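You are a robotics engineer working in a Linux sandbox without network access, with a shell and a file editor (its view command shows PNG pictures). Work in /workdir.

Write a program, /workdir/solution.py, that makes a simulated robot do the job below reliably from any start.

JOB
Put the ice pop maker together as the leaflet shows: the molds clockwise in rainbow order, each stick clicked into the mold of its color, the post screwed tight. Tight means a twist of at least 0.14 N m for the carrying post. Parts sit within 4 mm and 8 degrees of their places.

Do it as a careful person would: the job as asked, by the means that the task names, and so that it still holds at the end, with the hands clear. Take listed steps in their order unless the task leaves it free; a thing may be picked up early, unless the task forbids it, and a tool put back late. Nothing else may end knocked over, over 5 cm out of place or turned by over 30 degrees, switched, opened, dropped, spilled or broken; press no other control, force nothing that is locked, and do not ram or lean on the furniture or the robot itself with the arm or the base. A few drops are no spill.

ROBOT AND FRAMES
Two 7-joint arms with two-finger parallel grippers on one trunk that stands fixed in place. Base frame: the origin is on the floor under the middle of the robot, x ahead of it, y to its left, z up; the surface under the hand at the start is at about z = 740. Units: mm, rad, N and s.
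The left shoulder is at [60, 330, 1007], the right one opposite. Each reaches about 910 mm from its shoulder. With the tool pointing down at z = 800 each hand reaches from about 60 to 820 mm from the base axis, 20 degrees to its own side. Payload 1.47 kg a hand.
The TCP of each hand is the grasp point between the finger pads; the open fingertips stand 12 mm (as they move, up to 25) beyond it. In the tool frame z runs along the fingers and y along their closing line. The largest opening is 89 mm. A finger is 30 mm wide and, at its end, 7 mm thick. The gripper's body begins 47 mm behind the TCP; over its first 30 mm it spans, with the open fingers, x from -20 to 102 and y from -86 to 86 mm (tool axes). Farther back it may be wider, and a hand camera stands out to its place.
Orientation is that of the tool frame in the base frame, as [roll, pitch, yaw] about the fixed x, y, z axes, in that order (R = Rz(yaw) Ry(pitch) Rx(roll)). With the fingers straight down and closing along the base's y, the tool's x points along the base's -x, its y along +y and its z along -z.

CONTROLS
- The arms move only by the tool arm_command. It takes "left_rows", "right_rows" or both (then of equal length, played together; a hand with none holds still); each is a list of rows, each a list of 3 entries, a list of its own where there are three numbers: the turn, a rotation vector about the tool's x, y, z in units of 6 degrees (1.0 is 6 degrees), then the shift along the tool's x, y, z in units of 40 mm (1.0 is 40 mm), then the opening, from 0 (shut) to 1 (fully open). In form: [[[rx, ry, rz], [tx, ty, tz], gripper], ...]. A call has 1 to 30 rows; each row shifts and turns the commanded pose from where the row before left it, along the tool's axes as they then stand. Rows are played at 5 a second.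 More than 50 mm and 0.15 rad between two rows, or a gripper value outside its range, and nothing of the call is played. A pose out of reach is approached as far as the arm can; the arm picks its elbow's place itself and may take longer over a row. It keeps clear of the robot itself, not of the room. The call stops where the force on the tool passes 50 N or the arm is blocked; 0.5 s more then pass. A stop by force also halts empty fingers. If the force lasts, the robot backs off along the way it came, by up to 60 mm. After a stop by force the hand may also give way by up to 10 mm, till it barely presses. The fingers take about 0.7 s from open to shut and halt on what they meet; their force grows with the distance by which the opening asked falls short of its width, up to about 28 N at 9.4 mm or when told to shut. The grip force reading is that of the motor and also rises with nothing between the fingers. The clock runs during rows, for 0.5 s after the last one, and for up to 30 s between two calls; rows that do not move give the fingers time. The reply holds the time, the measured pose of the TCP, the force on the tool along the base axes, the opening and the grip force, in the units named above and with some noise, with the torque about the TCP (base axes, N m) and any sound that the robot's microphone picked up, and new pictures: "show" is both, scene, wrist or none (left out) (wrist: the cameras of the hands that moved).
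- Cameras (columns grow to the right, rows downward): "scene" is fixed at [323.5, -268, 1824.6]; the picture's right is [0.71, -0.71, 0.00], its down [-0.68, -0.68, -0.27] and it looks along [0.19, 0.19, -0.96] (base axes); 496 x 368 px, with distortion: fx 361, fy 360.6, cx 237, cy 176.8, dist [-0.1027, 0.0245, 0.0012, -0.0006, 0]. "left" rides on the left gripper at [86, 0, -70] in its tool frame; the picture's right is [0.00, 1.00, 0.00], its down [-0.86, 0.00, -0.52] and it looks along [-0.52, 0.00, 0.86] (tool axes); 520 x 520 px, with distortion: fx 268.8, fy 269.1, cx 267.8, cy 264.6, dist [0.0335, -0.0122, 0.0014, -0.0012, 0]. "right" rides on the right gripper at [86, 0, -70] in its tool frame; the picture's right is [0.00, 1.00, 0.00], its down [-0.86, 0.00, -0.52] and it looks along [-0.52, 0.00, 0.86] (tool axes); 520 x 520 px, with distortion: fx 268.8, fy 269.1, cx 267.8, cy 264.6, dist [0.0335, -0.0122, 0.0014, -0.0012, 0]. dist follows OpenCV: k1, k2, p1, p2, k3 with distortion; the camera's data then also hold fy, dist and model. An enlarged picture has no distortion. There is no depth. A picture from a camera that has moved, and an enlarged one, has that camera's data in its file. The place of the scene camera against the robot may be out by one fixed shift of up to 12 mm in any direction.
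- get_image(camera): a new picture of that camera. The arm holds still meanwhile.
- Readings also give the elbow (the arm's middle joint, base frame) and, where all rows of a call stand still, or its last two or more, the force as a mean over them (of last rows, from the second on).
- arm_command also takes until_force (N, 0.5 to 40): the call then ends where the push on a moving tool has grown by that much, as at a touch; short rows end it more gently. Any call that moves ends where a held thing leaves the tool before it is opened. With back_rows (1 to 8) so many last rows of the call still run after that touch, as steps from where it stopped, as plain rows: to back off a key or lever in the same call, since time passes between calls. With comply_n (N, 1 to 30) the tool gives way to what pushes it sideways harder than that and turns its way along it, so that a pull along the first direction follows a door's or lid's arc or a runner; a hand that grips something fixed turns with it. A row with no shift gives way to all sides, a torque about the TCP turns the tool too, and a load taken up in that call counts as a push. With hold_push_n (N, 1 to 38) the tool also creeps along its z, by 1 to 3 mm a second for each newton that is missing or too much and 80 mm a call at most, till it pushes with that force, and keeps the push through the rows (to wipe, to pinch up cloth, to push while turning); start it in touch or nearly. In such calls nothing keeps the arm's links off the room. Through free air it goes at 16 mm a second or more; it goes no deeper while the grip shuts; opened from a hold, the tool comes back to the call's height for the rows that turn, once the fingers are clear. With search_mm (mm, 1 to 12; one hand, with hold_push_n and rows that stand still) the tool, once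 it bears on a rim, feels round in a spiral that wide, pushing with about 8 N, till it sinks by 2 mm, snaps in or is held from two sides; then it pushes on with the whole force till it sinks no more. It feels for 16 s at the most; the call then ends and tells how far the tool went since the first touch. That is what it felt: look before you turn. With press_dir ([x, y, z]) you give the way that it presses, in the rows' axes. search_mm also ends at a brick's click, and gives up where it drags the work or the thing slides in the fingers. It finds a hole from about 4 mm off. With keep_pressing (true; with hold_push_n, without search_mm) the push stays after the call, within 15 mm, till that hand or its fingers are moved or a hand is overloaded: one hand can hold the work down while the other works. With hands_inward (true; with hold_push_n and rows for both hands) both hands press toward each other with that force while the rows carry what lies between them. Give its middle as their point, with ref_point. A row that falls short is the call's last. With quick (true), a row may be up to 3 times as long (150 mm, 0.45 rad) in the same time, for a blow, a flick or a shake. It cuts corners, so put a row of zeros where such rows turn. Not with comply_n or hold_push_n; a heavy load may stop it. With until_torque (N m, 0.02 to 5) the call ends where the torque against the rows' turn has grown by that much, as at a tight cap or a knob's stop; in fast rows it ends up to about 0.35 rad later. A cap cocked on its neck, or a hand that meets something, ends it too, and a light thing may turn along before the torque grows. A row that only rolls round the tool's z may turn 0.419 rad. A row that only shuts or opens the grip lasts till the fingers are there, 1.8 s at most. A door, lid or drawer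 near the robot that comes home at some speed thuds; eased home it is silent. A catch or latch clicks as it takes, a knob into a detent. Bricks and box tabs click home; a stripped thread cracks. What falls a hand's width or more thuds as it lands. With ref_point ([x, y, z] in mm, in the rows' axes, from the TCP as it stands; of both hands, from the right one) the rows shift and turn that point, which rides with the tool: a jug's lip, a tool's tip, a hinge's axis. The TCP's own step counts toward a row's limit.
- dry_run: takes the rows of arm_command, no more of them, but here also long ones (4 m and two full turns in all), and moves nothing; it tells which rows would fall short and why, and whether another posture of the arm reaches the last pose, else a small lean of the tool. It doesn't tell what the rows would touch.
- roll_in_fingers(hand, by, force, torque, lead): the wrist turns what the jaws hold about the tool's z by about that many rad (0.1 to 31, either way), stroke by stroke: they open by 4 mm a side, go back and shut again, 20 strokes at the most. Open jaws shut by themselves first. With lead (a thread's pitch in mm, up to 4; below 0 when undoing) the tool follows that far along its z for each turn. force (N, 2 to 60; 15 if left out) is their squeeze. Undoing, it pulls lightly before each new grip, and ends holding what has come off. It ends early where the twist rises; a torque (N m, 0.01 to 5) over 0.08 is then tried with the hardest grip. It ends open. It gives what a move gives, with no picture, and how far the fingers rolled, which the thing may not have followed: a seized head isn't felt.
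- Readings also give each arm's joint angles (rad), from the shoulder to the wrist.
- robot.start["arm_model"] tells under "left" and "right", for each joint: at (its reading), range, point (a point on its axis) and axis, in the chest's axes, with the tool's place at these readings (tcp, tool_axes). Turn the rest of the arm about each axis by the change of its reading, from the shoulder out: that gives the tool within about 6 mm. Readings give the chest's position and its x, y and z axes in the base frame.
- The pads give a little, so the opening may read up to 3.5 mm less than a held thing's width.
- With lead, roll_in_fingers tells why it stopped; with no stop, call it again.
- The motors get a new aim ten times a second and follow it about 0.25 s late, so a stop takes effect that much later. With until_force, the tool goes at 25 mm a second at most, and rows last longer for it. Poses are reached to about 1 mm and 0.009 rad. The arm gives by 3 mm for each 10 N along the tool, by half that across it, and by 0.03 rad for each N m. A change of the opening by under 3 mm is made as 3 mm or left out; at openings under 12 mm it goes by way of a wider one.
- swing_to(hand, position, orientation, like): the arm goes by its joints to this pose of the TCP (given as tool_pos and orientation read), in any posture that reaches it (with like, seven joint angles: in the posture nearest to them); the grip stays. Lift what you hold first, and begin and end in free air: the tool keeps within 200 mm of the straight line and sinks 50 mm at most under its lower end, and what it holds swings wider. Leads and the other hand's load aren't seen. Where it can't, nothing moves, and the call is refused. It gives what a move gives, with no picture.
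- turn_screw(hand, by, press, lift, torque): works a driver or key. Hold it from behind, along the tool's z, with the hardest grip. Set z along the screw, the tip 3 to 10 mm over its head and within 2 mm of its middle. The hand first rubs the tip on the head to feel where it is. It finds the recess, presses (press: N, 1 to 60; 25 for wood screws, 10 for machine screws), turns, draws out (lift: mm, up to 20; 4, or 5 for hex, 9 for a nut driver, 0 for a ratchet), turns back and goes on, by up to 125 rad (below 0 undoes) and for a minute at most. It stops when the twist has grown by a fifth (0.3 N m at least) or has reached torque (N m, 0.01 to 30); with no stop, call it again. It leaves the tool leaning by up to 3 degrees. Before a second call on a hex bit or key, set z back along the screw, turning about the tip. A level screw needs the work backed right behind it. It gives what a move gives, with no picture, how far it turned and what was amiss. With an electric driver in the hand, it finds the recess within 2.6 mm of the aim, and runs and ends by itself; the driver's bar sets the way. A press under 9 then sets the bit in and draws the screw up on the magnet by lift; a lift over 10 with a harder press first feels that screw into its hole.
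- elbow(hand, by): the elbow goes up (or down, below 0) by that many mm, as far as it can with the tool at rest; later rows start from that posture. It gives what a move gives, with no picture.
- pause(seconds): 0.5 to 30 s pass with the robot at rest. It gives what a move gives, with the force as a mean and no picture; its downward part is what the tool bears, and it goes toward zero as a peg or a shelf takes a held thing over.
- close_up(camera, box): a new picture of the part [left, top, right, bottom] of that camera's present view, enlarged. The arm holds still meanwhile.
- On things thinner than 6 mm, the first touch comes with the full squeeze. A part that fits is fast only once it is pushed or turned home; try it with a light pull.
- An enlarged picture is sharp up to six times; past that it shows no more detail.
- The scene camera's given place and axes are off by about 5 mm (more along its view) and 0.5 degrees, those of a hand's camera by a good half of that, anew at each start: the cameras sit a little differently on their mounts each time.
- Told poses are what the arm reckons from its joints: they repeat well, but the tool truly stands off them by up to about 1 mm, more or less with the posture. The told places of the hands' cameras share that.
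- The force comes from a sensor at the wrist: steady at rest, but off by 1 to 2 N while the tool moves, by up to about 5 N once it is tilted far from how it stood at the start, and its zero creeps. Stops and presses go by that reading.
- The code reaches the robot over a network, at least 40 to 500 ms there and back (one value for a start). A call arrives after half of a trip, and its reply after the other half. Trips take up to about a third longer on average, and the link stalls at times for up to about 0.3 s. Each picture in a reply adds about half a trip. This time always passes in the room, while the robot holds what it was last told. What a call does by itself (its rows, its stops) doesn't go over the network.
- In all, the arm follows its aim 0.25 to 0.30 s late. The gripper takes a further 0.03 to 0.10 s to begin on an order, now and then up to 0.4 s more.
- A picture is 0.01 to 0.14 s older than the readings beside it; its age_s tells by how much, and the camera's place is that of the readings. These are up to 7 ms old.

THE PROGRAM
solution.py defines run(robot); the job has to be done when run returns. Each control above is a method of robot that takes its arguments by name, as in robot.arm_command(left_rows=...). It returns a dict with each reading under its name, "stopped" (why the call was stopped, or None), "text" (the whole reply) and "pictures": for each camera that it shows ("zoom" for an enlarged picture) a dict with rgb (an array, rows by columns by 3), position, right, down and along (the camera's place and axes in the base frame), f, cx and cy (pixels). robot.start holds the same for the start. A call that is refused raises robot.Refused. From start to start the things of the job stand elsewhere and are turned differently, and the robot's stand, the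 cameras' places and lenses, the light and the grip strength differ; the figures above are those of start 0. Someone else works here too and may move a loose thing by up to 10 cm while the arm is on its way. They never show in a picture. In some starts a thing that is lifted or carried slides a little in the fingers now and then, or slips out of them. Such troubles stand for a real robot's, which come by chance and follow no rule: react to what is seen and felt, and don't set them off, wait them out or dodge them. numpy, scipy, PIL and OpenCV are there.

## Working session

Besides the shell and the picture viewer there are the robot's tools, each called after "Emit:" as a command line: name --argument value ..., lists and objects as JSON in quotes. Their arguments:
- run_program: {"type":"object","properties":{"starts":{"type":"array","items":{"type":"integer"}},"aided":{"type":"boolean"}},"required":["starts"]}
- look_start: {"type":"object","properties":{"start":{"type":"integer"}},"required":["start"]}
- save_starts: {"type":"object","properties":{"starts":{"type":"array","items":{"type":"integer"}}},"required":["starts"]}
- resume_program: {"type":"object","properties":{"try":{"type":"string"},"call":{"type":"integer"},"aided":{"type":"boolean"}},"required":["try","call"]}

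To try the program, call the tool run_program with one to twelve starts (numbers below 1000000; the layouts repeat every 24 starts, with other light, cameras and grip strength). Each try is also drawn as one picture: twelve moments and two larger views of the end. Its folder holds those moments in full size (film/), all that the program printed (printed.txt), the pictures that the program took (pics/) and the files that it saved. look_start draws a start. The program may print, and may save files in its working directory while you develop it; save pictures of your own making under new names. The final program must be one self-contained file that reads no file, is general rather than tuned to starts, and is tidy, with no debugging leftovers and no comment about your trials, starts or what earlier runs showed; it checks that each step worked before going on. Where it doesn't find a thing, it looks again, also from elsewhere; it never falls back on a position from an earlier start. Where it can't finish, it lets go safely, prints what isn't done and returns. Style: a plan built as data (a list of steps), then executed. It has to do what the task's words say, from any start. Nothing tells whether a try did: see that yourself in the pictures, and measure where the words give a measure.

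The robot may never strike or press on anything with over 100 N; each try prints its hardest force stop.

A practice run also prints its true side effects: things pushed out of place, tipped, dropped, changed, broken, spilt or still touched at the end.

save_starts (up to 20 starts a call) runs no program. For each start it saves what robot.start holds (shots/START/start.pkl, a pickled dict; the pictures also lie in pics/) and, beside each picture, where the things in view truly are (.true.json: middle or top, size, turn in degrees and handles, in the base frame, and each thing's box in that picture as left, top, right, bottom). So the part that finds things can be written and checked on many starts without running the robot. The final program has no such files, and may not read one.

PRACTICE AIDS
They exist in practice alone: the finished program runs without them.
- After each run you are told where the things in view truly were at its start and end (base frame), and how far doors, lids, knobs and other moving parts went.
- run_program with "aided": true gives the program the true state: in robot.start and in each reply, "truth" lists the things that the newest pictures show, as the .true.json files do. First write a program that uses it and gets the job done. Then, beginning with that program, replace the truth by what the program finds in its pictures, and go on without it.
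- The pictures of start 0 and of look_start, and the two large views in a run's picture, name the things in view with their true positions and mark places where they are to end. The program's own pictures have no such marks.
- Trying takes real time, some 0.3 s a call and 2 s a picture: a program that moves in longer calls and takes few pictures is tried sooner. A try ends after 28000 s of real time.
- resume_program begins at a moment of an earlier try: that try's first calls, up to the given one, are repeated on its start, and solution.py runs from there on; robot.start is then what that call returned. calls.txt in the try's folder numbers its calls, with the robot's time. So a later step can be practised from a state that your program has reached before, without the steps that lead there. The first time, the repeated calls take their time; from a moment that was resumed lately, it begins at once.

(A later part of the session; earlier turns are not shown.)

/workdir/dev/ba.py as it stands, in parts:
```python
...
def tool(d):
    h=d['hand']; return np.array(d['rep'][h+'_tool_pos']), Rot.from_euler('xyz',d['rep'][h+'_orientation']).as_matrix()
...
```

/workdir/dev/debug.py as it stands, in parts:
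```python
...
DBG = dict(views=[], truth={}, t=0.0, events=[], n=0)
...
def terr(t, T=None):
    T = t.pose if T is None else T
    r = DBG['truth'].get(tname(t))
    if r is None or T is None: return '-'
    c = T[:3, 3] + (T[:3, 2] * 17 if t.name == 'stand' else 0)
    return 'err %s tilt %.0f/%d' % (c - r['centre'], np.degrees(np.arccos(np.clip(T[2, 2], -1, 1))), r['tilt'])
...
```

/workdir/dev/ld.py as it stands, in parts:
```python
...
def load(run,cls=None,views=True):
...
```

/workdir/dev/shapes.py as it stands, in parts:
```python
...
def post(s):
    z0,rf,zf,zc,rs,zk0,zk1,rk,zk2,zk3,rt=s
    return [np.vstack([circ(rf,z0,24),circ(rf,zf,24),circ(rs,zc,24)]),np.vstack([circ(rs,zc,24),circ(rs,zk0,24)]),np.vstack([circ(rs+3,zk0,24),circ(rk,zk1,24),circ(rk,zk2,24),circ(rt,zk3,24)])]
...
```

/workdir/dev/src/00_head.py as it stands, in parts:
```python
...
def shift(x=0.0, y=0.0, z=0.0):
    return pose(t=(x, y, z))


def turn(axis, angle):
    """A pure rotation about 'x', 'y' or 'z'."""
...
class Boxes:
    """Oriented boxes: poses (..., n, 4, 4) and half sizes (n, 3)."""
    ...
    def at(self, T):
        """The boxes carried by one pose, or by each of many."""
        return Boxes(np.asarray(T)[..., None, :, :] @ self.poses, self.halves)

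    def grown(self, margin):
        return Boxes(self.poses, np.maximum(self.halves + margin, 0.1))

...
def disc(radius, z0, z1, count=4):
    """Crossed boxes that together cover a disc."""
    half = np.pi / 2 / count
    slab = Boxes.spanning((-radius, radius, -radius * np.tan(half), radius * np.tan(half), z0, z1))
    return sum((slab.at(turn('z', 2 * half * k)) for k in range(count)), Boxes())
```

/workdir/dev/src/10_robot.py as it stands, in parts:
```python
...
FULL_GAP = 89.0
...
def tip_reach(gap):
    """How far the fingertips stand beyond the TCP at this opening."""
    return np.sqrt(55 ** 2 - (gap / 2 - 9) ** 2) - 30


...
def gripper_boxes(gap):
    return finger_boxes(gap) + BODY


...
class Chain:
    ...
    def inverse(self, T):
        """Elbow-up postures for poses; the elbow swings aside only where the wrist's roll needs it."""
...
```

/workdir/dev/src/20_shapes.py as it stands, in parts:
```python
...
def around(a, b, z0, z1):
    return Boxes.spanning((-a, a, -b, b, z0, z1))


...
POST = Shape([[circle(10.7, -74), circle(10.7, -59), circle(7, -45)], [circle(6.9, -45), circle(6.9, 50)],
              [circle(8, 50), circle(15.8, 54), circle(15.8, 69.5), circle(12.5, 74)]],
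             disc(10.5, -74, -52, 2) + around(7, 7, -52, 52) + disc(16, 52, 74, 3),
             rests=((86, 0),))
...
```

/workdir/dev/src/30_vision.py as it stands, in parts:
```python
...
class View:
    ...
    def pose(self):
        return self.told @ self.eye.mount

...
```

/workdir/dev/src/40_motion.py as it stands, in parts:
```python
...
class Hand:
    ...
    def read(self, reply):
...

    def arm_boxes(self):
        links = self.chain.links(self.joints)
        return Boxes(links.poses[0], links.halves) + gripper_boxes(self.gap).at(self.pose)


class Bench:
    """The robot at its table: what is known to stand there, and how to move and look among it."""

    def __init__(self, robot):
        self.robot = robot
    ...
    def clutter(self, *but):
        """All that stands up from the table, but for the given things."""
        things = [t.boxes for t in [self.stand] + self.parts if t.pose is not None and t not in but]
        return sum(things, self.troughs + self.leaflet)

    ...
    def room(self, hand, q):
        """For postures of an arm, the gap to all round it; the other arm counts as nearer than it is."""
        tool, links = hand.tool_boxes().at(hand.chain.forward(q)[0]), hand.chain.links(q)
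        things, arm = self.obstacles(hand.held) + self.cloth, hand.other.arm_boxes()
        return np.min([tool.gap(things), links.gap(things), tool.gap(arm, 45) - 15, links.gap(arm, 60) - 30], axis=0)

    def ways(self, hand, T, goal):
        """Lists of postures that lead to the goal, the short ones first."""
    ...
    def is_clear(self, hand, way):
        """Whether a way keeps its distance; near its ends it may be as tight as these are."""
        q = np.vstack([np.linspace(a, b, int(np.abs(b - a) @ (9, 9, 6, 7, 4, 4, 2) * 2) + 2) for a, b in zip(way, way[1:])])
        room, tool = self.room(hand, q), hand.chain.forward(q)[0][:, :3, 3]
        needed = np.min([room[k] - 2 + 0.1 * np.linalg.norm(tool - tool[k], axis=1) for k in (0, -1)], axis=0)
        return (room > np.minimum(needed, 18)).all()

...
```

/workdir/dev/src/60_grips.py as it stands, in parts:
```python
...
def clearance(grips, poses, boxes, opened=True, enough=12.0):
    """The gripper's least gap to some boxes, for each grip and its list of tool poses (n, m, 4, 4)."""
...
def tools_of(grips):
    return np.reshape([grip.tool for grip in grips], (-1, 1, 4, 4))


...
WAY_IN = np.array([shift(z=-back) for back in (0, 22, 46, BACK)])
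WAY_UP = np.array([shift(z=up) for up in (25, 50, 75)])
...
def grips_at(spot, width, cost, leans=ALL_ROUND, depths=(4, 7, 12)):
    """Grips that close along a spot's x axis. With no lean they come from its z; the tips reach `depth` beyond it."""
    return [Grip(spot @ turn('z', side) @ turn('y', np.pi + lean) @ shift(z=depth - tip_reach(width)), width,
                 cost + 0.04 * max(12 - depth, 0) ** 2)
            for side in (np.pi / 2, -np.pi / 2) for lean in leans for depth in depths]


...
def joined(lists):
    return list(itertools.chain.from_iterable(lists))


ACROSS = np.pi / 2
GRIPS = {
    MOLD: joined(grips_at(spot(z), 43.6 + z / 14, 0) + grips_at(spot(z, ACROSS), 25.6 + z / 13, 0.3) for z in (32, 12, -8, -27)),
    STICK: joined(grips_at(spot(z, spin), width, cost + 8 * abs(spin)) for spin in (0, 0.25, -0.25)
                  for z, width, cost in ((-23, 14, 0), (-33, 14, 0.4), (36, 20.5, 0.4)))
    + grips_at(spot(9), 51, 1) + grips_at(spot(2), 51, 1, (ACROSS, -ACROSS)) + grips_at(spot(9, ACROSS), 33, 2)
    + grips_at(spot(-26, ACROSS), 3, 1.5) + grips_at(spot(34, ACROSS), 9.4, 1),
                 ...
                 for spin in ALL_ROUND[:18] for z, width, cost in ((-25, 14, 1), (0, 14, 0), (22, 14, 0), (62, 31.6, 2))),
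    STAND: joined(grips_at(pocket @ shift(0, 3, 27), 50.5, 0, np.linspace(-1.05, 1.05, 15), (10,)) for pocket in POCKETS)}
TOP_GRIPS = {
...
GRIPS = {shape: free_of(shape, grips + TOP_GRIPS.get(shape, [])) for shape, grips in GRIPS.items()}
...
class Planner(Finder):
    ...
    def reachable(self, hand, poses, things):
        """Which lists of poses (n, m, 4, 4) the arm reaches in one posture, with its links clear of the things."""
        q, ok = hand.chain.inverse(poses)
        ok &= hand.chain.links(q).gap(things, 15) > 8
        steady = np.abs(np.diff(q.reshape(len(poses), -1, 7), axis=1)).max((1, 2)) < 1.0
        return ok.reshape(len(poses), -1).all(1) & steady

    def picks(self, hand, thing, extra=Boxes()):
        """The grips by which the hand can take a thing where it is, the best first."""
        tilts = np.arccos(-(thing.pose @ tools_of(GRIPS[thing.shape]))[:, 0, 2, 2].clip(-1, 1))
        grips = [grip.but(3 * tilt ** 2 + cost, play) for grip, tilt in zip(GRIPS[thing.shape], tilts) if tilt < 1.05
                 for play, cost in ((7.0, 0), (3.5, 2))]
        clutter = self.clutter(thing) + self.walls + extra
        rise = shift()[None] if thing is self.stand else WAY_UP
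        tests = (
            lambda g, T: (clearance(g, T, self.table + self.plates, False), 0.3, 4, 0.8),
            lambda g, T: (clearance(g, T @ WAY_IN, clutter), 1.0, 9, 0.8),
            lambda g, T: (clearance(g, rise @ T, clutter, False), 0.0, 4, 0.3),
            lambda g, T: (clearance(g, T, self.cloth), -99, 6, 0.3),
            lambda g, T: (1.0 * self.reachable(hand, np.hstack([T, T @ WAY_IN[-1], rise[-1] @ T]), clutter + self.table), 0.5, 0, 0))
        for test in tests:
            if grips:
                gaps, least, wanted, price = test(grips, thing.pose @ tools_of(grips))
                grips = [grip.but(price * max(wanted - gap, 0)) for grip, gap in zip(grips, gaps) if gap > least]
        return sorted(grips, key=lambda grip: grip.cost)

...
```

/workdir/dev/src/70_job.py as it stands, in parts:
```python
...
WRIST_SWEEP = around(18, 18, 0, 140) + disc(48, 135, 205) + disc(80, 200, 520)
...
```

Emit:
run_program --starts '[0,23,17,5]' --aided true

```text
start 0: the program ran to its end; ended at 394 s after 169 calls; force stops 0; side effects: pop handle is still touched; picture: runs/011_start0/film.png
truly, at the start (base frame, mm): ice pop stand middle [557.0, -66.0, 757.0], turned 28.0 degrees; red mold middle [623.0, 294.0, 789.0], turned 47.0 degrees; orange mold middle [711.0, 93.0, 789.0], turned 97.0 degrees; yellow mold middle [553.0, 309.0, 789.0], turned -15.0 degrees; green mold middle [653.0, 122.0, 789.0], turned -142.0 degrees; blue mold middle [585.0, 228.0, 789.0], turned 159.0 degrees; red stick middle [521.0, -337.0, 757.0], turned -141.0 degrees; orange stick middle [755.0, -439.0, 760.0], turned 125.0 degrees; yellow stick middle [555.0, -419.0, 765.0], turned -144.0 degrees; green stick middle [738.0, -337.0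, 765.0], turned -25.0 degrees; blue stick middle [653.0, -431.0, 765.0], turned -140.0 degrees; carrying post middle [753.0, 199.0, 759.0], turned 18.0 degrees; stick board middle [643.0, -328.0, 774.0], turned -93.0 degrees; mold board middle [638.0, 207.0, 750.0], turned -90.0 degrees
truly, at the end (base frame, mm): ice pop stand middle [380.0, -299.0, 904.0], turned 158.0 degrees; red mold middle [623.0, 294.0, 789.0], turned 47.0 degrees; orange mold middle [711.0, 93.0, 789.0], turned 97.0 degrees; yellow mold middle [553.0, 309.0, 789.0], turned -15.0 degrees; green mold middle [653.0, 122.0, 789.0], turned -142.0 degrees; blue mold middle [585.0, 228.0, 789.0], turned 159.0 degrees; red stick middle [521.0, -337.0, 757.0], turned -141.0 degrees; orange stick middle [755.0, -439.0, 760.0], turned 125.0 degrees; yellow stick middle [555.0, -419.0, 765.0], turned -144.0 degrees; green stick middle [738.0, -337.0, 765.0], turned -25.0 degrees; blue stick middle [653.0, -431.0, 765.0], turned -140.0 degrees; carrying post middle [380.0, -299.0, 981.0], turned 52.0 degrees; stick board middle [643.0, -328.0, 774.0], turned -93.0 degrees; mold board middle [638.0, 207.0, 750.0], turned -90.0 degrees

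start 23: the program ran to its end; ended at 214 s after 90 calls; force stops 0; side effects: pop handle is still touched; picture: runs/011_start23/film.png
truly, at the start (base frame, mm): ice pop stand middle [696.0, -43.0, 757.0], turned -9.0 degrees; red mold middle [680.0, 208.0, 789.0], turned -134.0 degrees; orange mold middle [523.0, 156.0, 752.0], turned -111.0 degrees; yellow mold middle [823.0, 225.0, 752.0], turned -87.0 degrees; green mold middle [732.0, 282.0, 789.0], turned -142.0 degrees; blue mold middle [592.0, 197.0, 789.0], turned 82.0 degrees; red stick middle [565.0, -405.0, 757.0], turned -51.0 degrees; orange stick middle [791.0, -223.0, 765.0], turned -27.0 degrees; yellow stick middle [564.0, -328.0, 765.0], turned 166.0 degrees; green stick middle [588.0, -221.0, 765.0], turned 154.0 degrees; blue stick middle [681.0, -423.0, 765.0], turned -97.0 degrees; carrying post middle [667.0, 361.0, 758.0], turned 85.0 degrees; stick board middle [688.0, -303.0, 774.0], turned -90.0 degrees
truly, at the end (base frame, mm): ice pop stand middle [531.0, -27.0, 757.0], turned -8.0 degrees; red mold middle [680.0, 208.0, 789.0], turned -134.0 degrees; orange mold middle [523.0, 156.0, 752.0], turned -111.0 degrees; yellow mold middle [823.0, 225.0, 752.0], turned -87.0 degrees; green mold middle [732.0, 282.0, 789.0], turned -142.0 degrees; blue mold middle [592.0, 197.0, 789.0], turned 82.0 degrees; red stick middle [565.0, -405.0, 757.0], turned -51.0 degrees; orange stick middle [791.0, -223.0, 765.0], turned -27.0 degrees; yellow stick middle [564.0, -328.0, 765.0], turned 166.0 degrees; green stick middle [588.0, -221.0, 765.0], turned 154.0 degrees; blue stick middle [681.0, -423.0, 765.0], turned -97.0 degrees; carrying post middle [380.0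, -298.0, 986.0], turned -102.0 degrees; stick board middle [688.0, -303.0, 774.0], turned -90.0 degrees; mold board middle [672.0, 233.0, 750.0], turned -79.0 degrees

start 17: the program ran to its end; ended at 332 s after 125 calls; force stops 0; side effects: none; picture: runs/011_start17/film.png
truly, at the start (base frame, mm): ice pop stand middle [660.0, -114.0, 757.0], turned -82.0 degrees; red mold middle [727.0, 107.0, 789.0], turned -145.0 degrees; orange mold middle [594.0, 113.0, 789.0], turned 49.0 degrees; yellow mold middle [619.0, 196.0, 789.0], turned 9.0 degrees; green mold middle [628.0, 252.0, 789.0], turned -173.0 degrees; blue mold middle [689.0, 311.0, 761.0], turned -76.0 degrees; red stick middle [588.0, -421.0, 803.0], turned -90.0 degrees; orange stick middle [766.0, -398.0, 760.0], turned 11.0 degrees; yellow stick middle [508.0, -323.0, 757.0], turned 87.0 degrees; green stick middle [588.0, -285.0, 803.0], turned -90.0 degrees; blue stick middle [713.0, -483.0, 757.0], turned -32.0 degrees; carrying post middle [748.0, 180.0, 758.0], turned -62.0 degrees; mold board middle [642.0, 134.0, 750.0], turned -86.0 degrees; stick board middle [638.0, -353.0, 774.0], turned -90.0 degrees
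truly, at the end (base frame, mm): ice pop stand middle [490.0, -83.0, 757.0], turned -82.0 degrees; red mold middle [727.0, 107.0, 789.0], turned -145.0 degrees; orange mold middle [594.0, 113.0, 789.0], turned 49.0 degrees; yellow mold middle [619.0, 196.0, 789.0], turned 9.0 degrees; green mold middle [628.0, 252.0, 789.0], turned -173.0 degrees; blue mold middle [689.0, 311.0, 761.0], turned -76.0 degrees; orange stick middle [766.0, -398.0, 760.0], turned 11.0 degrees; yellow stick middle [508.0, -323.0, 757.0], turned 87.0 degrees; blue stick middle [713.0, -483.0, 757.0], turned -32.0 degrees; carrying post middle [490.0, -83.0, 834.0], turned -171.0 degrees; mold board middle [642.0, 134.0, 750.0], turned -86.0 degrees; stick board middle [638.0, -353.0, 774.0], turned -90.0 degrees; ice pop leaflet middle [910.0, -103.0, 873.0], turned -87.0 degrees

start 5: the program ran to its end; ended at 159 s after 67 calls; force stops 0; side effects: none; picture: runs/011_start5/film.png
truly, at the start (base frame, mm): ice pop stand middle [652.0, 63.0, 757.0], turned -95.0 degrees; red mold middle [638.0, 307.0, 789.0], turned 119.0 degrees; orange mold middle [686.0, 202.0, 789.0], turned 109.0 degrees; yellow mold middle [716.0, 388.0, 789.0], turned -169.0 degrees; green mold middle [640.0, 496.0, 752.0], turned 3.0 degrees; blue mold middle [818.0, 153.0, 752.0], turned -136.0 degrees; red stick middle [565.0, -208.0, 758.0], turned 57.0 degrees; orange stick middle [689.0, -102.0, 765.0], turned -31.0 degrees; yellow stick middle [638.0, -203.0, 803.0], turned -90.0 degrees; green stick middle [659.0, -345.0, 762.0], turned -73.0 degrees; blue stick middle [779.0, -228.0, 765.0], turned 0.0 degrees; carrying post middle [839.0, 399.0, 754.0], turned 4.0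 degrees; stick board middle [688.0, -203.0, 774.0], turned -90.0 degrees; mold board middle [693.0, 307.0, 750.0], turned -89.0 degrees
truly, at the end (base frame, mm): ice pop stand middle [531.0, 48.0, 757.0], turned -95.0 degrees; red mold middle [638.0, 307.0, 789.0], turned 119.0 degrees; orange mold middle [686.0, 202.0, 789.0], turned 109.0 degrees; yellow mold middle [716.0, 388.0, 789.0], turned -169.0 degrees; green mold middle [640.0, 496.0, 752.0], turned 3.0 degrees; blue mold middle [818.0, 153.0, 752.0], turned -136.0 degrees; red stick middle [565.0, -208.0, 758.0], turned 57.0 degrees; orange stick middle [689.0, -102.0, 765.0], turned -31.0 degrees; yellow stick middle [638.0, -203.0, 803.0], turned -90.0 degrees; green stick middle [659.0, -345.0, 762.0], turned -73.0 degrees; blue stick middle [779.0, -228.0, 765.0], turned 0.0 degrees; carrying post middle [839.0, 399.0, 754.0], turned 4.0 degrees; stick board middle [688.0, -203.0, 774.0], turned -90.0 degrees; mold board middle [693.0, 307.0, 750.0], turned -89.0 degrees
```

```bash
cd /workdir; for s in 0 17 23 5; do echo "== $s"; cat runs/011_start$s/printed.txt | head -20; tail -n +7 runs/011_start$s/log.txt | cut -c1-330; echo; done
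```

```text
== 0
[ 146 #55] pick post left w14 play7 cost1.3 z-25 lean80 tilt 4
[ 161 #63] grip left [22] gap 13.9 score  0.78 moved [-0.2  0.8  0. ] [ 0.4 -0.1  0.1] err [-0.1  0.6  1.1] tilt 83/84
[ 161 #63] pass left w32 play6 cost0.3 z60 lean0 [430.   11.5 855.8]
[ 174 #69] grip left [23, 24] gap 13.6 score  0.56 moved [-0.4  0.3  0.5] [-0.5 -0.5  0.1] err [ 0.2  1.1 -0.1] tilt 41/41
[ 188 #77] grip right [25, 26] gap 31.6 score  0.56 moved [-0.7  0.9 -1. ] [ 0.7  0.7 -0. ] err [ 0.8  1.3 -0.8] tilt 40/41
[ 199 #81] stand True [27] [0.2 0.1 0. ] [ 0. -0.  0.] err [-0.2  0.6  0.6] tilt 0/0
[ 199 #81] hold left w50 play7 cost1.2 z27 lean34 [ 0.6  0.1 -0.8]
[ 215 #89] grip right [29] gap 31.6 score  0.62 moved [ 1.3 -0.2  0.2] [-0.6 -0.9  0. ] err [ 0.5 -2.  -2. ] tilt 1/1
[ 215 #89] stand True [29] [ 1.9  0.9 -0. ] [-0.   0.  -0.6] err [ 1.1 -0.2  0.6] tilt 0/0
[ 217 #91] grip right [30] gap 31.6 score  0.65 moved [-0.1  0.2 -0.3] [-0.3  0.2 -0.2] err [ 0.7 -0.7 -1.4] tilt 1/1
[ 217 #91] stand True [30] [-0.1  0.  -0. ] [-0.  0. -0.] err [ 1.1 -0.2  0.6] tilt 0/0
[ 223 #93] stopped arm_command stopped in row 9 (right hand): touch
[ 223 #93] lowered 4.0 [ 0.3 -1.5  0.1]
[ 223 #93] axis in tool [ 0.8 -0.3 13.8] [ 0. -0. -1.]
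[ 227 #95] stroke roll 2.10 d [-1.3  1.4 -0.9] F [-1.5 -1.4  2.6] Tz 0.000 0.010 gap 31.6 [([530.0, -38.0, 840.0], 161.0), ([530.0, -38.0, 757.0], 27.0)] : [[1.0, 0.0, 0.0001], [0.0, 1.0, 0.0], [-0.0001, 0.0, 1.0]]
[ 241 #100] stroke roll 2.09 d [-0.1  0.5 -0.9] F [-2.1  1.4  2.8] Tz 0.020 -0.090 gap 31.9 [([530.0, -38.0, 839.0], 41.0), ([530.0, -38.0, 757.0], 27.0)] : [[1.0, 0.0, 0.0001], [0.0, 1.0, 0.0], [-0.0001, 0.0, 1.0]]
[ 254 #105] stroke roll 2.10 d [ 0.1  0.6 -0.7] F [-2.   0.3  2.7] Tz 0.030 0.010 gap 31.6 [([530.0, -38.0, 838.0], -79.0), ([530.0, -38.0, 757.0], 27.0)] : [[1.0, 0.0, 0.0001], [0.0, 1.0, 0.0], [-0.0001, 0.0, 1.0]]
[ 267 #110] stroke roll 2.10 d [-0.4  0.5 -2.6] F [-2.4  0.4  3. ] Tz -0.020 -0.060 gap 31.6 [([530.0, -38.0, 838.0], 161.0), ([530.0, -38.0, 758.0], 27.0)] : [[1.0, 0.0, 0.0001], [0.0, 1.0, -0.0001], [-0.0001, 0.0001, 1.0]]
[ 282 #115] stroke roll 2.09 d [-0.1  0.3 -2.2] F [-2.7  0.5  3.5] Tz 0.010 -0.070 gap 31.9 [([530.0, -38.0, 837.0], 41.0), ([530.0, -38.0, 758.0], 27.0)] : [[1.0, 0.0, 0.0001], [0.0, 1.0, 0.0], [-0.0001, 0.0, 1.0]]
[ 297 #120] stroke roll 2.10 d [ 0.3  0.1 -1.9] F [-1.9  0.4  2.8] Tz 0.020 0.030 gap 31.6 [([530.0, -38.0, 836.0], -80.0), ([530.0, -38.0, 757.0], 27.0)] : [[1.0, 0.0, 0.0], [0.0, 1.0, 0.0], [0.0, 0.0, 1.0]]
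[ 310 #125] stroke roll 2.10 d [ 0.1  0.3 -1.3] F [-3.2  1.2  4. ] Tz 0.020 -0.010 gap 31.6 [([530.0, -38.0, 836.0], 160.0), ([530.0, -38.0, 758.0], 27.0)] : [[1.0, 0.0, 0.0001], [0.0, 1.0, 0.0], [-0.0001, 0.0, 1.0]]
[ 324 #130] stroke roll 2.09 d [ 0.2  0.9 -1.3] F [-3.1  0.1  2.8] Tz -0.010 0.000 gap 31.9 [([530.0, -38.0, 835.0], 40.0), ([530.0, -38.0, 758.0], 27.0)] : [[1.0, 0.0, 0.0001], [0.0, 1.0, 0.0], [-0.0001, 0.0, 1.0]]
[ 338 #134] stopped arm_command stopped in row 13 (right hand): the torque grew by the amount asked; the commanded pose is now the measured one
[ 338 #135] stroke roll 1.72 d [ 0.   0.2 -0.8] F [-0.8  0.2  0.2] Tz -0.130 0.100 gap 31.6 [([530.0, -38.0, 835.0], -59.0), ([530.0, -38.0, 758.0], 27.0)] stopped in row 13 (right hand): the torque grew by the amount asked; the commanded pose is now the measured one
[ 340 #136] creep roll 1.75 d [ 0.1  0.3 -0.8] F [ 0.1  0.4 -0.2] Tz 0.140 -0.030 gap 31.6  : [[1.0, 0.0, 0.0], [0.0, 1.0, 0.0], [0.0, 0.0, 1.0]]
[ 341 #137] creep roll 1.79 d [ 0.   0.4 -0.9] F [0.1 0.4 0.2] Tz 0.140 -0.020 gap 31.6  : [[1.0, 0.0, 0.0], [0.0, 1.0, 0.0], [0.0, 0.0, 1.0]]
[ 343 #138] creep roll 1.83 d [ 0.   0.4 -0.9] F [0.2 0.5 0. ] Tz 0.170 -0.030 gap 31.6  : [[1.0, 0.0, 0.0], [0.0, 1.0, 0.0], [0.0, 0.0, 1.0]]
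[ 344 #139] creep roll 1.87 d [ 0.   0.4 -0.9] F [0.  0.  0.2] Tz 0.170 -0.050 gap 31.6  : [[1.0, 0.0, 0.0], [0.0, 1.0, 0.0], [0.0, 0.0, 1.0]]
[ 346 #140] creep roll 1.91 d [ 0.   0.5 -1. ] F [0.1 0.  0.1] Tz 0.210 -0.070 gap 31.6  : [[1.0, 0.0, 0.0], [0.0, 1.0, 0.0], [0.0, 0.0, 1.0]]
[ 348 #141] creep roll 1.95 d [ 0.   0.6 -1. ] F [0.2 0.  0.1] Tz 0.230 -0.060 gap 31.6  : [[1.0, 0.0, 0.0], [0.0, 1.0, 0.0], [0.0, 0.0, 1.0]]
[ 349 #142] creep roll 1.98 d [ 0.   0.6 -1. ] F [ 0.  -0.1  0. ] Tz 0.250 -0.100 gap 31.6  : [[1.0, 0.0, 0.0], [0.0, 1.0, 0.0], [0.0, 0.0, 1.0]]
[ 351 #143] creep roll 2.02 d [ 0.   0.6 -1. ] F [-0.1 -0.2  0. ] Tz 0.220 -0.090 gap 31.6  : [[1.0, 0.0, 0.0], [0.0, 1.0, 0.0], [0.0, 0.0, 1.0]]
[ 352 #144] creep roll 2.06 d [ 0.1  0.6 -1. ] F [ 0.  -0.1  0. ] Tz 0.230 -0.100 gap 31.6  : [[1.0, 0.0, 0.0], [0.0, 1.0, 0.0], [0.0, 0.0, 1.0]]
[ 354 #145] creep roll 2.09 d [ 0.1  0.2 -1.1] F [ 0.1 -1.5  0.2] Tz 0.690 -0.480 gap 31.6  : [[1.0, 0.0, 0.0], [0.0, 1.0, 0.0], [0.0, 0.0, 1.0]]
[ 354 #146] end roll 2.09 d [ 0.1  0.2 -1.1] F [ 0.1 -1.5  0.2] Tz 0.690 -0.480 gap 31.6 [([530.0, -38.0, 834.0], -79.0), ([530.0, -38.0, 757.0], 26.0)] : [[1.0, 0.0, 0.0], [0.0, 1.0, 0.0], [0.0, 0.0, 1.0]]
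[ 358 #148] TROUBLE there is no clear way for the left hand
[ 371 #154] stand False [41] [-0.  0.  0.] [-0.  0.  0.] err [ 150.9  260.7 -146.3] tilt 0/0
[ 375 #157] stand False [42, 43] [-0.  0.  0.] [-0.  0.  0.] err [ 150.9  260.7 -146.3] tilt 0/0
[ 380 #160] stand False [44, 45] [-0.  0.  0.] [-0.  0.  0.] err [ 150.9  260.7 -146.3] tilt 0/0
[ 384 #163] stand False [46, 47] [-0.  0.  0.] [-0.  0.  0.] err [ 150.9  260.7 -146.3] tilt 0/0
[ 388 #166] stand False [48, 49] [-0.  0.  0.] [-0.  0.  0.] err [ 151.9  260.7 -146.3] tilt 0/0
[ 388 #167] TROUBLE the stand is not seen clearly

== 17
[ 135 #56] pick post left w14 play7 cost1.1 z21 lean100 tilt 9
[ 146 #63] grip left [22] gap 13.7 score  0.34 moved [ 0.   0.8 -0.6] [ 0.7  0.  -0. ] err [ 0.7 -0.4  0.2] tilt 92/92
[ 146 #63] pass left w32 play6 cost0.3 z60 lean0 [499.8  30.8 843.6]
[ 159 #69] grip left [23, 24] gap 13.7 score  0.43 moved [-0.1  0.1 -0.7] [ 1.5 -0.2 -0. ] err [-0.5  1.   0.3] tilt 52/50
[ 171 #77] grip right [25, 26] gap 31.5 score  0.59 moved [ 0.  -2.1  0. ] [-0.9  0.2 -0.1] err [ 0.4 -0.8 -1.6] tilt 51/50
[ 180 #81] stand True [27] [-0.5 -0.2 -0. ] [ 0. -0.  0.] err [-0.2  0.2  0.4] tilt 0/0
[ 180 #81] hold left w50 play7 cost1.2 z27 lean34 [-0.1 -0.6 -0.8]
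[ 195 #88] grip right [29] gap 31.5 score  0.66 moved [-0.2  0.4 -0.9] [-0.4 -0.2 -0.2] err [ 1.2  1.2 -1.2] tilt 0/1
[ 195 #88] stand True [29] [-1.1  0.7 -0. ] [0. 0. 0.] err [0.2 1.4 0.3] tilt 0/0
[ 197 #90] grip right [30] gap 31.5 score  0.68 moved [ 0.3  0.1 -0.6] [-0.1 -0.2  0.1] err [ 0.3  0.7 -1.3] tilt 0/0
[ 197 #90] stand True [30] [-0.2  0.1 -0. ] [0. 0. 0.] err [0.8 1.5 0.2] tilt 0/0
[ 201 #92] stopped arm_command stopped in row 11 (right hand): touch
[ 201 #92] lowered 4.4 [-0.1  0.   0.1]
[ 201 #92] axis in tool [ 0.9  0.2 13.3] [-0. -0. -1.]
[ 209 #94] roll roll 2.10 d [0.3 0.4 0.1] F [-0.2  0.1  0. ] Tz 0.000 0.020 gap 47.1 [([490.0, -82.0, 840.0], 67.0), ([490.0, -83.0, 757.0], -82.0)] fingers rolled: 2.094 | strokes: 2
[ 222 #97] roll roll 2.10 d [-1.  -0.8 -0.7] F [-0.3  0.1 -0.3] Tz 0.000 0.020 gap 47.1 [([490.0, -83.0, 839.0], -53.0), ([490.0, -83.0, 757.0], -82.0)] fingers rolled: 2.094 | strokes: 2
[ 235 #100] roll roll 2.10 d [-0.5 -1.1 -1. ] F [0.  0.4 0.1] Tz 0.000 0.040 gap 47.1 [([490.0, -83.0, 838.0], -173.0), ([490.0, -83.0, 757.0], -82.0)] fingers rolled: 2.094 | strokes: 2
[ 248 #103] roll roll 2.10 d [-0.2 -1.1 -1.1] F [-0.2  0.2  0. ] Tz 0.000 0.030 gap 47.1 [([490.0, -83.0, 837.0], 67.0), ([490.0, -83.0, 757.0], -82.0)] fingers rolled: 2.094 | strokes: 2
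[ 261 #106] roll roll 2.10 d [-1.2 -0.2 -1.3] F [-0.1  0.4 -0.3] Tz 0.000 0.020 gap 47.1 [([490.0, -83.0, 837.0], -54.0), ([490.0, -83.0, 757.0], -82.0)] fingers rolled: 2.094 | strokes: 2
[ 274 #109] roll roll 2.10 d [-0.4 -1.1  0.9] F [-0.2  0.2 -0.2] Tz 0.000 0.030 gap 47.1 [([490.0, -83.0, 836.0], -174.0), ([490.0, -83.0, 757.0], -82.0)] fingers rolled: 2.094 | strokes: 2
[ 287 #112] roll roll 2.10 d [-0.5 -1.4  0.8] F [-0.2  0.2 -0.1] Tz 0.000 0.050 gap 47.7 [([490.0, -83.0, 835.0], 66.0), ([490.0, -83.0, 757.0], -82.0)] fingers rolled: 2.094 | strokes: 2
[ 300 #115] roll roll 2.10 d [-0.6 -0.6  0.6] F [0.  0.4 0. ] Tz 0.000 0.000 gap 47.7 [([490.0, -83.0, 835.0], -54.0), ([490.0, -83.0, 757.0], -82.0)] fingers rolled: 2.094 | strokes: 2
[ 320 #117] stopped roll_in_fingers the twist at the wrist rose to the torque asked for
[ 320 #118] roll roll 2.02 d [-0.8 -0.1  0.2] F [-0.3  0.4  0.2] Tz 0.000 -0.030 gap 47.1 [([490.0, -83.0, 834.0], -171.0), ([490.0, -83.0, 757.0], -82.0)] fingers rolled: 1.414 | strokes: 3 | stopped: the twist at the wrist rose to the torque asked for
[ 332 #125] stand True [40] [ 0.3 -0.1 -0. ] [ 0. -0.  0.] err [ 0.6  1.2 -0.2] tilt 0/0
[ 332 #125] seat post True [40] 0.54 [ 0.7 -0.1  0.2] [ 0.2 -0.1 -0. ] err [ 0.5  1.  -0.2] tilt 0/0

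== 23
[ 147 #56] pick post left w14 play7 cost0.0 z22 lean90 tilt 2
[ 162 #63] grip left [22] gap 13.7 score  0.80 moved [ 0.   0.3 -0.1] [ 1.1  0.  -0. ] err [-0.2 -0.4  1.5] tilt 92/92
[ 162 #63] pass left w32 play6 cost0.3 z60 lean0 [429.9  30.  841.7]
[ 174 #69] grip left [23, 24] gap 13.7 score  0.57 moved [-0.3  0.2  0.2] [ 0.4 -0.  -0. ] err [0.2 0.9 0.9] tilt 46/46
[ 186 #77] grip right [25, 26] gap 31.5 score  0.56 moved [ 0.1 -1.8  0.2] [-0.9  0.  -0.1] err [ 0.  -0.4 -0.4] tilt 45/46
[ 198 #81] stand True [27] [ 0.7  0.4 -0. ] [-0. -0.  0.] err [ 0.1 -0.   1.5] tilt 0/0
[ 198 #81] hold left w50 play7 cost1.2 z27 lean34 [ 0.4  0.4 -0.8]
[ 198 #81] TROUBLE there is no clear way for the left hand
[ 206 #85] stand True [28] [-0.2 -0.2 -0. ] [-0. -0. -0.] err [-0.1  0.1  1.5] tilt 0/0
[ 206 #86] grip right [29] gap 31.5 score  0.67 moved [-0.1  0.  -0.8] [ 0.6  0.2 -0.2] err [-0.6  0.2 -1.3] tilt 1/1
[ 209 #88] stand True [30] [ 0.1  0.1 -0. ] [-0. -0.  0.] err [-0.   0.1  1.5] tilt 0/0
[ 209 #88] hold left w50 play7 cost1.2 z27 lean34 [ 0.4  0.4 -0.8]
[ 209 #88] TROUBLE there is no clear way for the left hand

== 5
[ 141 #55] TROUBLE there is no way to take the post
[ 147 #59] stand True [21] [0.4 0.1 0. ] [ 0.  -0.   0.1] err [-0.4 -0.5  1.3] tilt 0/0
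[ 154 #65] located post err [-0.3 -0.4  1.8] tilt 86/88 ['23:0.76', '24:0.71']
[ 154 #65] TROUBLE there is no way to take the post
```

```bash
cd /workdir
cat >> dev/debug.py <<'E'
def snapshot(b, why):
    DBG['events'].append(dict(why=str(why), call=DBG['n'], things={t.name: (t.pose, t.seated) for t in [b.stand] + b.parts},
                              hands={h.name: dict(joints=h.joints, gap=h.gap, pose=h.pose, grip=h.grip, width=h.width, held=h.held and h.held.name) for h in b.hands}))
_go = Bench.go
def go(self, hand, T):
    DBG['goal'] = (hand.name, T)
    try: _go(self, hand, T)
    except Trouble as e:
        if 'no clear way' in str(e): snapshot(self, 'go'); DBG['events'][-1]['goal'] = (hand.name, T)
        raise
Bench.go = go
E
cat >> dev/ld.py <<'E'
def restore(b,k):
    e=b.d['events'][k]
    for n,(T,s) in e['things'].items(): b.by[n].pose,b.by[n].seated=T,s
    for h in b.hands:
        for a,v in e['hands'][h.name].items(): setattr(h,a,b.by[v] if a=='held' and v else v)
    return e
def desc(g): return 'w%.0f play%.0f cost%.1f z%.0f lean%.0f'%(g.width,g.play,g.cost,(g.tool@shift(z=tip_reach(g.width)-10))[2,3],np.degrees(np.arccos(np.clip(-g.tool[2,2],-1,1))))
E
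cat > dev/t6.py <<'E'
exec(open('dev/ld.py').read())
b=load('011_start5'); p=b.post; h=b.left
for t in b.parts: print(t.name, terr(b,t),end='; ')
G=b.picks(h,p); print(len(G),[desc(g) for g in G[:5]])
tilts=np.arccos(-(p.pose@tools_of(GRIPS[POST]))[:,0,2,2].clip(-1,1))
G=[(g,t) for g,t in zip(GRIPS[POST],tilts) if t<1.05]
gs=[g for g,_ in G]; T=p.pose@tools_of(gs)
ok=b.reachable(h,np.hstack([T,T@WAY_IN[-1],WAY_UP[-1]@T]),b.clutter(p)+b.table)
fl=clearance(gs,T,b.table+b.plates,False)
print(p.pose,ok.sum(), sorted(set(int(np.degrees(G[i][1])) for i in np.nonzero(ok)[0])))
idx=np.nonzero(fl>0.3)[0]
for i in idx[::6][:30]:
    q,o=h.chain.inverse(np.array([T[i,0],T[i,0]@WAY_IN[-1],WAY_UP[-1]@T[i,0]]))
    print(desc(gs[i]),'tilt%.0f floor %.1f'%(np.degrees(G[i][1]),fl[i]),T[i,0,:3,2],o,q[0])
b=load('011_start23'); h=b.left
for x in b.hands: x.pose=x.rest; x.joints=x.chain.inverse(x.rest)[0][0]
h.pose=b.d['views'][-1]['tool']; h.joints=h.chain.inverse(h.pose)[0][0]
for g in b.picks(h,b.stand,WRIST_SWEEP.at(b.stand.pose)):
    T=b.stand.pose@g.tool@WAY_IN[-1]; q=h.chain.inverse(T)[0][0]
    W=b.ways(h,T,q); print(desc(g),T[:3,2],q,'room %.0f'%b.room(h,q)[0],len(W),sum(b.is_clear(h,w) for w in W))
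E
python3 dev/t6.py
```

```text
post [-0.3 -0.4  1.8]; red mold [ 0.2 -1.3  1. ]; orange mold [-1.1 -1.5  1.3]; yellow mold [ 0.5 -1.2  0.4]; green mold [ 1.6 -0.7  0.4]; blue mold [-0.7 -1.3  2.7]; red stick [ 0.9  0.3 -0.2]; orange stick [-1.2 -1.2  1.5]; yellow stick [ 0.4 -0.1  0.7]; green stick [ 0.3 -0.2 -1.2]; blue stick [ 1.1  0.3 -0.8]; 0 []
[[  1.   -0.    0.1 838.7]
 [  0.1   0.1  -1.  398.6]
 [ -0.    1.    0.1 755.8]
 [  0.    0.    0.    1. ]] 0 []
w14 play7 cost3.6 z-28 lean120 tilt34 floor 1.8 [ 0.1 -0.6 -0.8] [False False False] [-0.3  1.6  0.   0.4  0.6  1.5  1.2]
w14 play7 cost2.0 z-25 lean90 tilt4 floor 6.0 [ 0.  -0.1 -1. ] [False False False] [-0.1  1.4  0.   0.4  0.1  1.2  1.5]
w14 play7 cost2.0 z-24 lean70 tilt16 floor 2.9 [-0.   0.3 -1. ] [False False False] [-0.   1.4  0.   0.4 -0.3  1.3  1.7]
w14 play7 cost2.0 z-24 lean60 tilt26 floor 0.8 [-0.1  0.4 -0.9] [False False False] [ 0.   1.5  0.   0.4 -0.5  1.4 -1.3]
w14 play7 cost3.6 z-25 lean90 tilt4 floor 9.0 [ 0.  -0.1 -1. ] [False False False] [-0.1  1.4  0.   0.4  0.1  1.2 -1.6]
w14 play7 cost2.0 z-26 lean110 tilt24 floor 1.2 [ 0.  -0.4 -0.9] [False False False] [-0.2  1.5  0.   0.4  0.4  1.4 -1.8]
w14 play7 cost1.0 z-1 lean110 tilt24 floor 2.9 [ 0.  -0.4 -0.9] [False False False] [-0.2  1.5  0.   0.4  0.4  1.4  1.3]
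w14 play7 cost0.0 z0 lean90 tilt4 floor 2.7 [ 0.  -0.1 -1. ] [False False False] [-0.1  1.4  0.   0.4  0.1  1.2  1.6]
w14 play7 cost2.6 z3 lean60 tilt26 floor 5.2 [-0.1  0.4 -0.9] [False False False] [ 0.1  1.5  0.   0.4 -0.5  1.4  1.9]
w14 play7 cost2.6 z3 lean60 tilt26 floor 5.2 [-0.1  0.4 -0.9] [False False False] [ 0.1  1.5  0.   0.4 -0.5  1.4 -1.3]
w14 play7 cost0.0 z-0 lean80 tilt6 floor 2.2 [-0.   0.1 -1. ] [False False False] [-0.1  1.4  0.   0.4 -0.1  1.2 -1.5]
w14 play7 cost0.0 z0 lean100 tilt14 floor 0.3 [ 0.  -0.2 -1. ] [False False False] [-0.2  1.4  0.   0.4  0.3  1.3 -1.7]
w14 play7 cost2.6 z18 lean130 tilt44 floor 3.4 [ 0.1 -0.7 -0.7] [False False False] [-0.3  1.7  0.   0.4  0.8  1.5  1.1]
w14 play7 cost2.6 z21 lean100 tilt14 floor 9.6 [ 0.  -0.2 -1. ] [False False False] [-0.1  1.4  0.   0.4  0.3  1.3  1.5]
w14 play7 cost2.6 z23 lean80 tilt6 floor 11.7 [-0.   0.1 -1. ] [False False False] [-0.   1.4  0.   0.4 -0.1  1.3  1.7]
w14 play7 cost2.6 z25 lean60 tilt26 floor 6.7 [-0.1  0.4 -0.9] [False False False] [ 0.1  1.5  0.   0.4 -0.5  1.4  1.9]
w14 play7 cost0.0 z21 lean70 tilt16 floor 1.4 [-0.   0.3 -1. ] [False False False] [ 0.   1.4  0.   0.4 -0.3  1.3 -1.4]
w14 play7 cost0.0 z22 lean90 tilt4 floor 4.3 [ 0.  -0.1 -1. ] [False False False] [-0.1  1.4  0.   0.4  0.1  1.2 -1.5]
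w14 play7 cost2.6 z19 lean120 tilt34 floor 5.1 [ 0.1 -0.6 -0.8] [False False False] [-0.2  1.6  0.   0.4  0.6  1.4 -1.9]
w32 play7 cost2.0 z63 lean120 tilt34 floor 1.2 [ 0.1 -0.6 -0.8] [False False False] [-0.2  1.6  0.   0.4  0.6  1.4  1.3]
w32 play7 cost2.0 z62 lean100 tilt14 floor 4.6 [ 0.  -0.2 -1. ] [False False False] [-0.1  1.4  0.   0.4  0.3  1.3  1.5]
w32 play7 cost2.0 z62 lean80 tilt6 floor 6.5 [-0.   0.1 -1. ] [False False False] [ 0.   1.4  0.   0.4 -0.1  1.2  1.7]
w32 play7 cost2.0 z61 lean60 tilt26 floor 2.3 [-0.1  0.4 -0.9] [False False False] [ 0.1  1.5  0.   0.4 -0.4  1.4  1.9]
w32 play7 cost2.0 z61 lean50 tilt36 floor 1.0 [-0.1  0.6 -0.8] [False False False] [ 0.2  1.6  0.   0.4 -0.6  1.6 -1.1]
w32 play7 cost2.0 z61 lean70 tilt16 floor 4.2 [-0.   0.3 -1. ] [False False False] [ 0.1  1.4  0.   0.4 -0.3  1.3 -1.3]
w32 play7 cost2.0 z62 lean90 tilt4 floor 7.0 [ 0.  -0.1 -1. ] [False False False] [-0.   1.4  0.   0.4  0.1  1.2 -1.5]
w32 play7 cost2.0 z63 lean110 tilt24 floor 2.7 [ 0.  -0.4 -0.9] [False False False] [-0.1  1.5  0.   0.4  0.4  1.3 -1.7]
w32 play7 cost2.0 z63 lean130 tilt44 floor 0.4 [ 0.1 -0.7 -0.7] [False False False] [-0.2  1.7  0.   0.4  0.8  1.5 -2. ]
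w14 play7 cost3.6 z-24 lean80 tilt12 floor 6.1 [ 0.2  0.1 -1. ] [False False False] [-0.1  1.4  0.   0.4 -0.1  1.1  1.7]
w14 play7 cost3.6 z-23 lean70 tilt19 floor 3.6 [ 0.1  0.3 -0.9] [False False False] [-0.   1.4  0.   0.4 -0.3  1.2 -1.3]
w50 play7 cost1.2 z27 lean34 [ 0.4  0.4 -0.8] [ 1.   0.7  0.   1.6 -0.6  1.2 -1. ] room -23 61 0
w50 play4 cost3.2 z27 lean34 [ 0.4  0.4 -0.8] [ 1.   0.7  0.   1.6 -0.6  1.2 -1. ] room -23 61 0
```

```bash
cd /workdir; python3 - <<'E'
def sub(p,a,b):
    s=open(p).read(); assert s.count(a)==1,(p,a,s.count(a)); open(p,'w').write(s.replace(a,b))
S='dev/src/20_shapes.py'; M='dev/src/40_motion.py'; G='dev/src/60_grips.py'; J='dev/src/70_job.py'
sub(S,"disc(10.5, -74, -52, 2) + around(7, 7, -52, 52) + disc(16, 52, 74, 3),","disc(10.5, -74, -52, 2) + disc(7, -52, 52, 3) + disc(16, 52, 74, 3),")
sub(G,"STAND: joined(grips_at(pocket @ shift(0, 3, 27), 50.5, 0, np.linspace(-1.05, 1.05, 15), (10,)) for pocket in POCKETS)}",
"""STAND: joined(grips_at(pocket @ shift(x, y, 27) @ turn('z', spin), width, cost, np.linspace(-1.05, 1.05, 15), (10,))
                  for pocket in POCKETS for x, y, spin, width, cost in ((0, 3, 0, 50.5, 0), (6, 0, ACROSS, 32.5, 1), (-6, 0, ACROSS, 32.5, 1)))}""")
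sub(M,"""    def arm_boxes(self):
        links = self.chain.links(self.joints)
        return Boxes(links.poses[0], links.halves) + gripper_boxes(self.gap).at(self.pose)
""","""    def arm_boxes(self):
        links = self.chain.links(self.joints)
        return Boxes(links.poses[0], links.halves) + gripper_boxes(self.gap).at(self.pose)

    def resting_boxes(self):
        \"\"\"The room that the arm takes while it waits, with a margin.\"\"\"
        links = self.chain.links(self.chain.inverse(self.rest)[0])
        return (Boxes(links.poses[0], links.halves) + gripper_boxes(FULL_GAP).at(self.rest)).grown(30)
""")
sub(G,"        clutter = self.clutter(thing) + self.walls + extra\n","        clutter = self.clutter(thing) + self.walls + hand.other.resting_boxes() + extra\n")
E
cat > dev/t6.py <<'E'
exec(open('dev/ld.py').read())
print([len(g) for g in GRIPS.values()])
b=load('011_start5'); t0=time.time(); G=b.picks(b.left,b.post); print(len(G),[desc(g) for g in G[:3]],time.time()-t0)
for run in ('010_start0','010_start17','011_start23','011_start5','009_start3'):
    b=load(run); b.post.pose=None; S=b.stand.pose
    for p in b.parts:
        if p.pose is not None and np.linalg.norm((p.pose-S)[:2,3])<90: p.pose=None
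    for h in b.hands:
        out=[]
        for yaw in range(0,72,8):
            b.stand.pose=S@turn('z',np.radians(yaw))
            G=b.picks(h,b.stand,WRIST_SWEEP.at(b.stand.pose)); out.append((len(G),int(G[0].width),int(np.degrees(np.arccos(-G[0].tool[2,2])))) if G else 0)
        print(run,h.name,out)
E
python3 dev/t6.py
```

```text
[1148, 1914, 5708, 290]
128 ['w14 play7 cost5.7 z23 lean80', 'w14 play7 cost5.7 z23 lean80', 'w14 play7 cost7.1 z23 lean80'] 0.9726817607879639
010_start0 left [(4, 50, 34), (2, 50, 42), (2, 50, 42), (2, 50, 34), (2, 50, 34), (2, 50, 34), (4, 50, 34), (6, 50, 34), (6, 50, 34)]
010_start0 right [(2, 50, 42), (2, 50, 42), (2, 50, 42), (2, 50, 42), (2, 50, 42), (4, 50, 42), (4, 50, 34), (8, 50, 34), (6, 50, 34)]
010_start17 left [(4, 50, 34), (4, 50, 34), (6, 50, 34), (6, 50, 34), (4, 50, 42), (8, 50, 34), 0, 0, (4, 50, 34)]
010_start17 right [(2, 50, 42), (2, 50, 42), (4, 50, 42), (6, 50, 34), (2, 50, 42), (2, 50, 42), (4, 50, 42), (4, 50, 42), (2, 50, 42)]
011_start23 left [0, (2, 50, 34), (2, 50, 34), (6, 50, 34), (8, 50, 34), (4, 50, 42), (4, 50, 34), (4, 50, 34), 0]
011_start23 right [(2, 50, 42), (2, 50, 42), (8, 50, 34), (8, 50, 34), (4, 50, 34), (2, 50, 42), (2, 50, 42), 0, (2, 50, 42)]
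011_start5 left [(4, 50, 34), (6, 50, 34), (2, 50, 42), (2, 50, 42), (2, 50, 42), (4, 50, 34), (6, 50, 34), (2, 50, 42), (4, 50, 42)]
011_start5 right [(4, 50, 34), 0, (2, 50, 42), (2, 50, 42), (4, 50, 34), (6, 50, 34), (6, 50, 34), (4, 50, 34), (4, 50, 34)]
009_start3 left [(4, 50, 34), (4, 50, 34), (4, 50, 34), (2, 50, 42), (2, 50, 42), (6, 50, 42), (4, 50, 34), (2, 50, 42), (2, 50, 42)]
009_start3 right [(4, 50, 34), (8, 50, 34), (4, 50, 34), 0, 0, 0, (2, 50, 42), (2, 50, 42), (2, 50, 42)]
```

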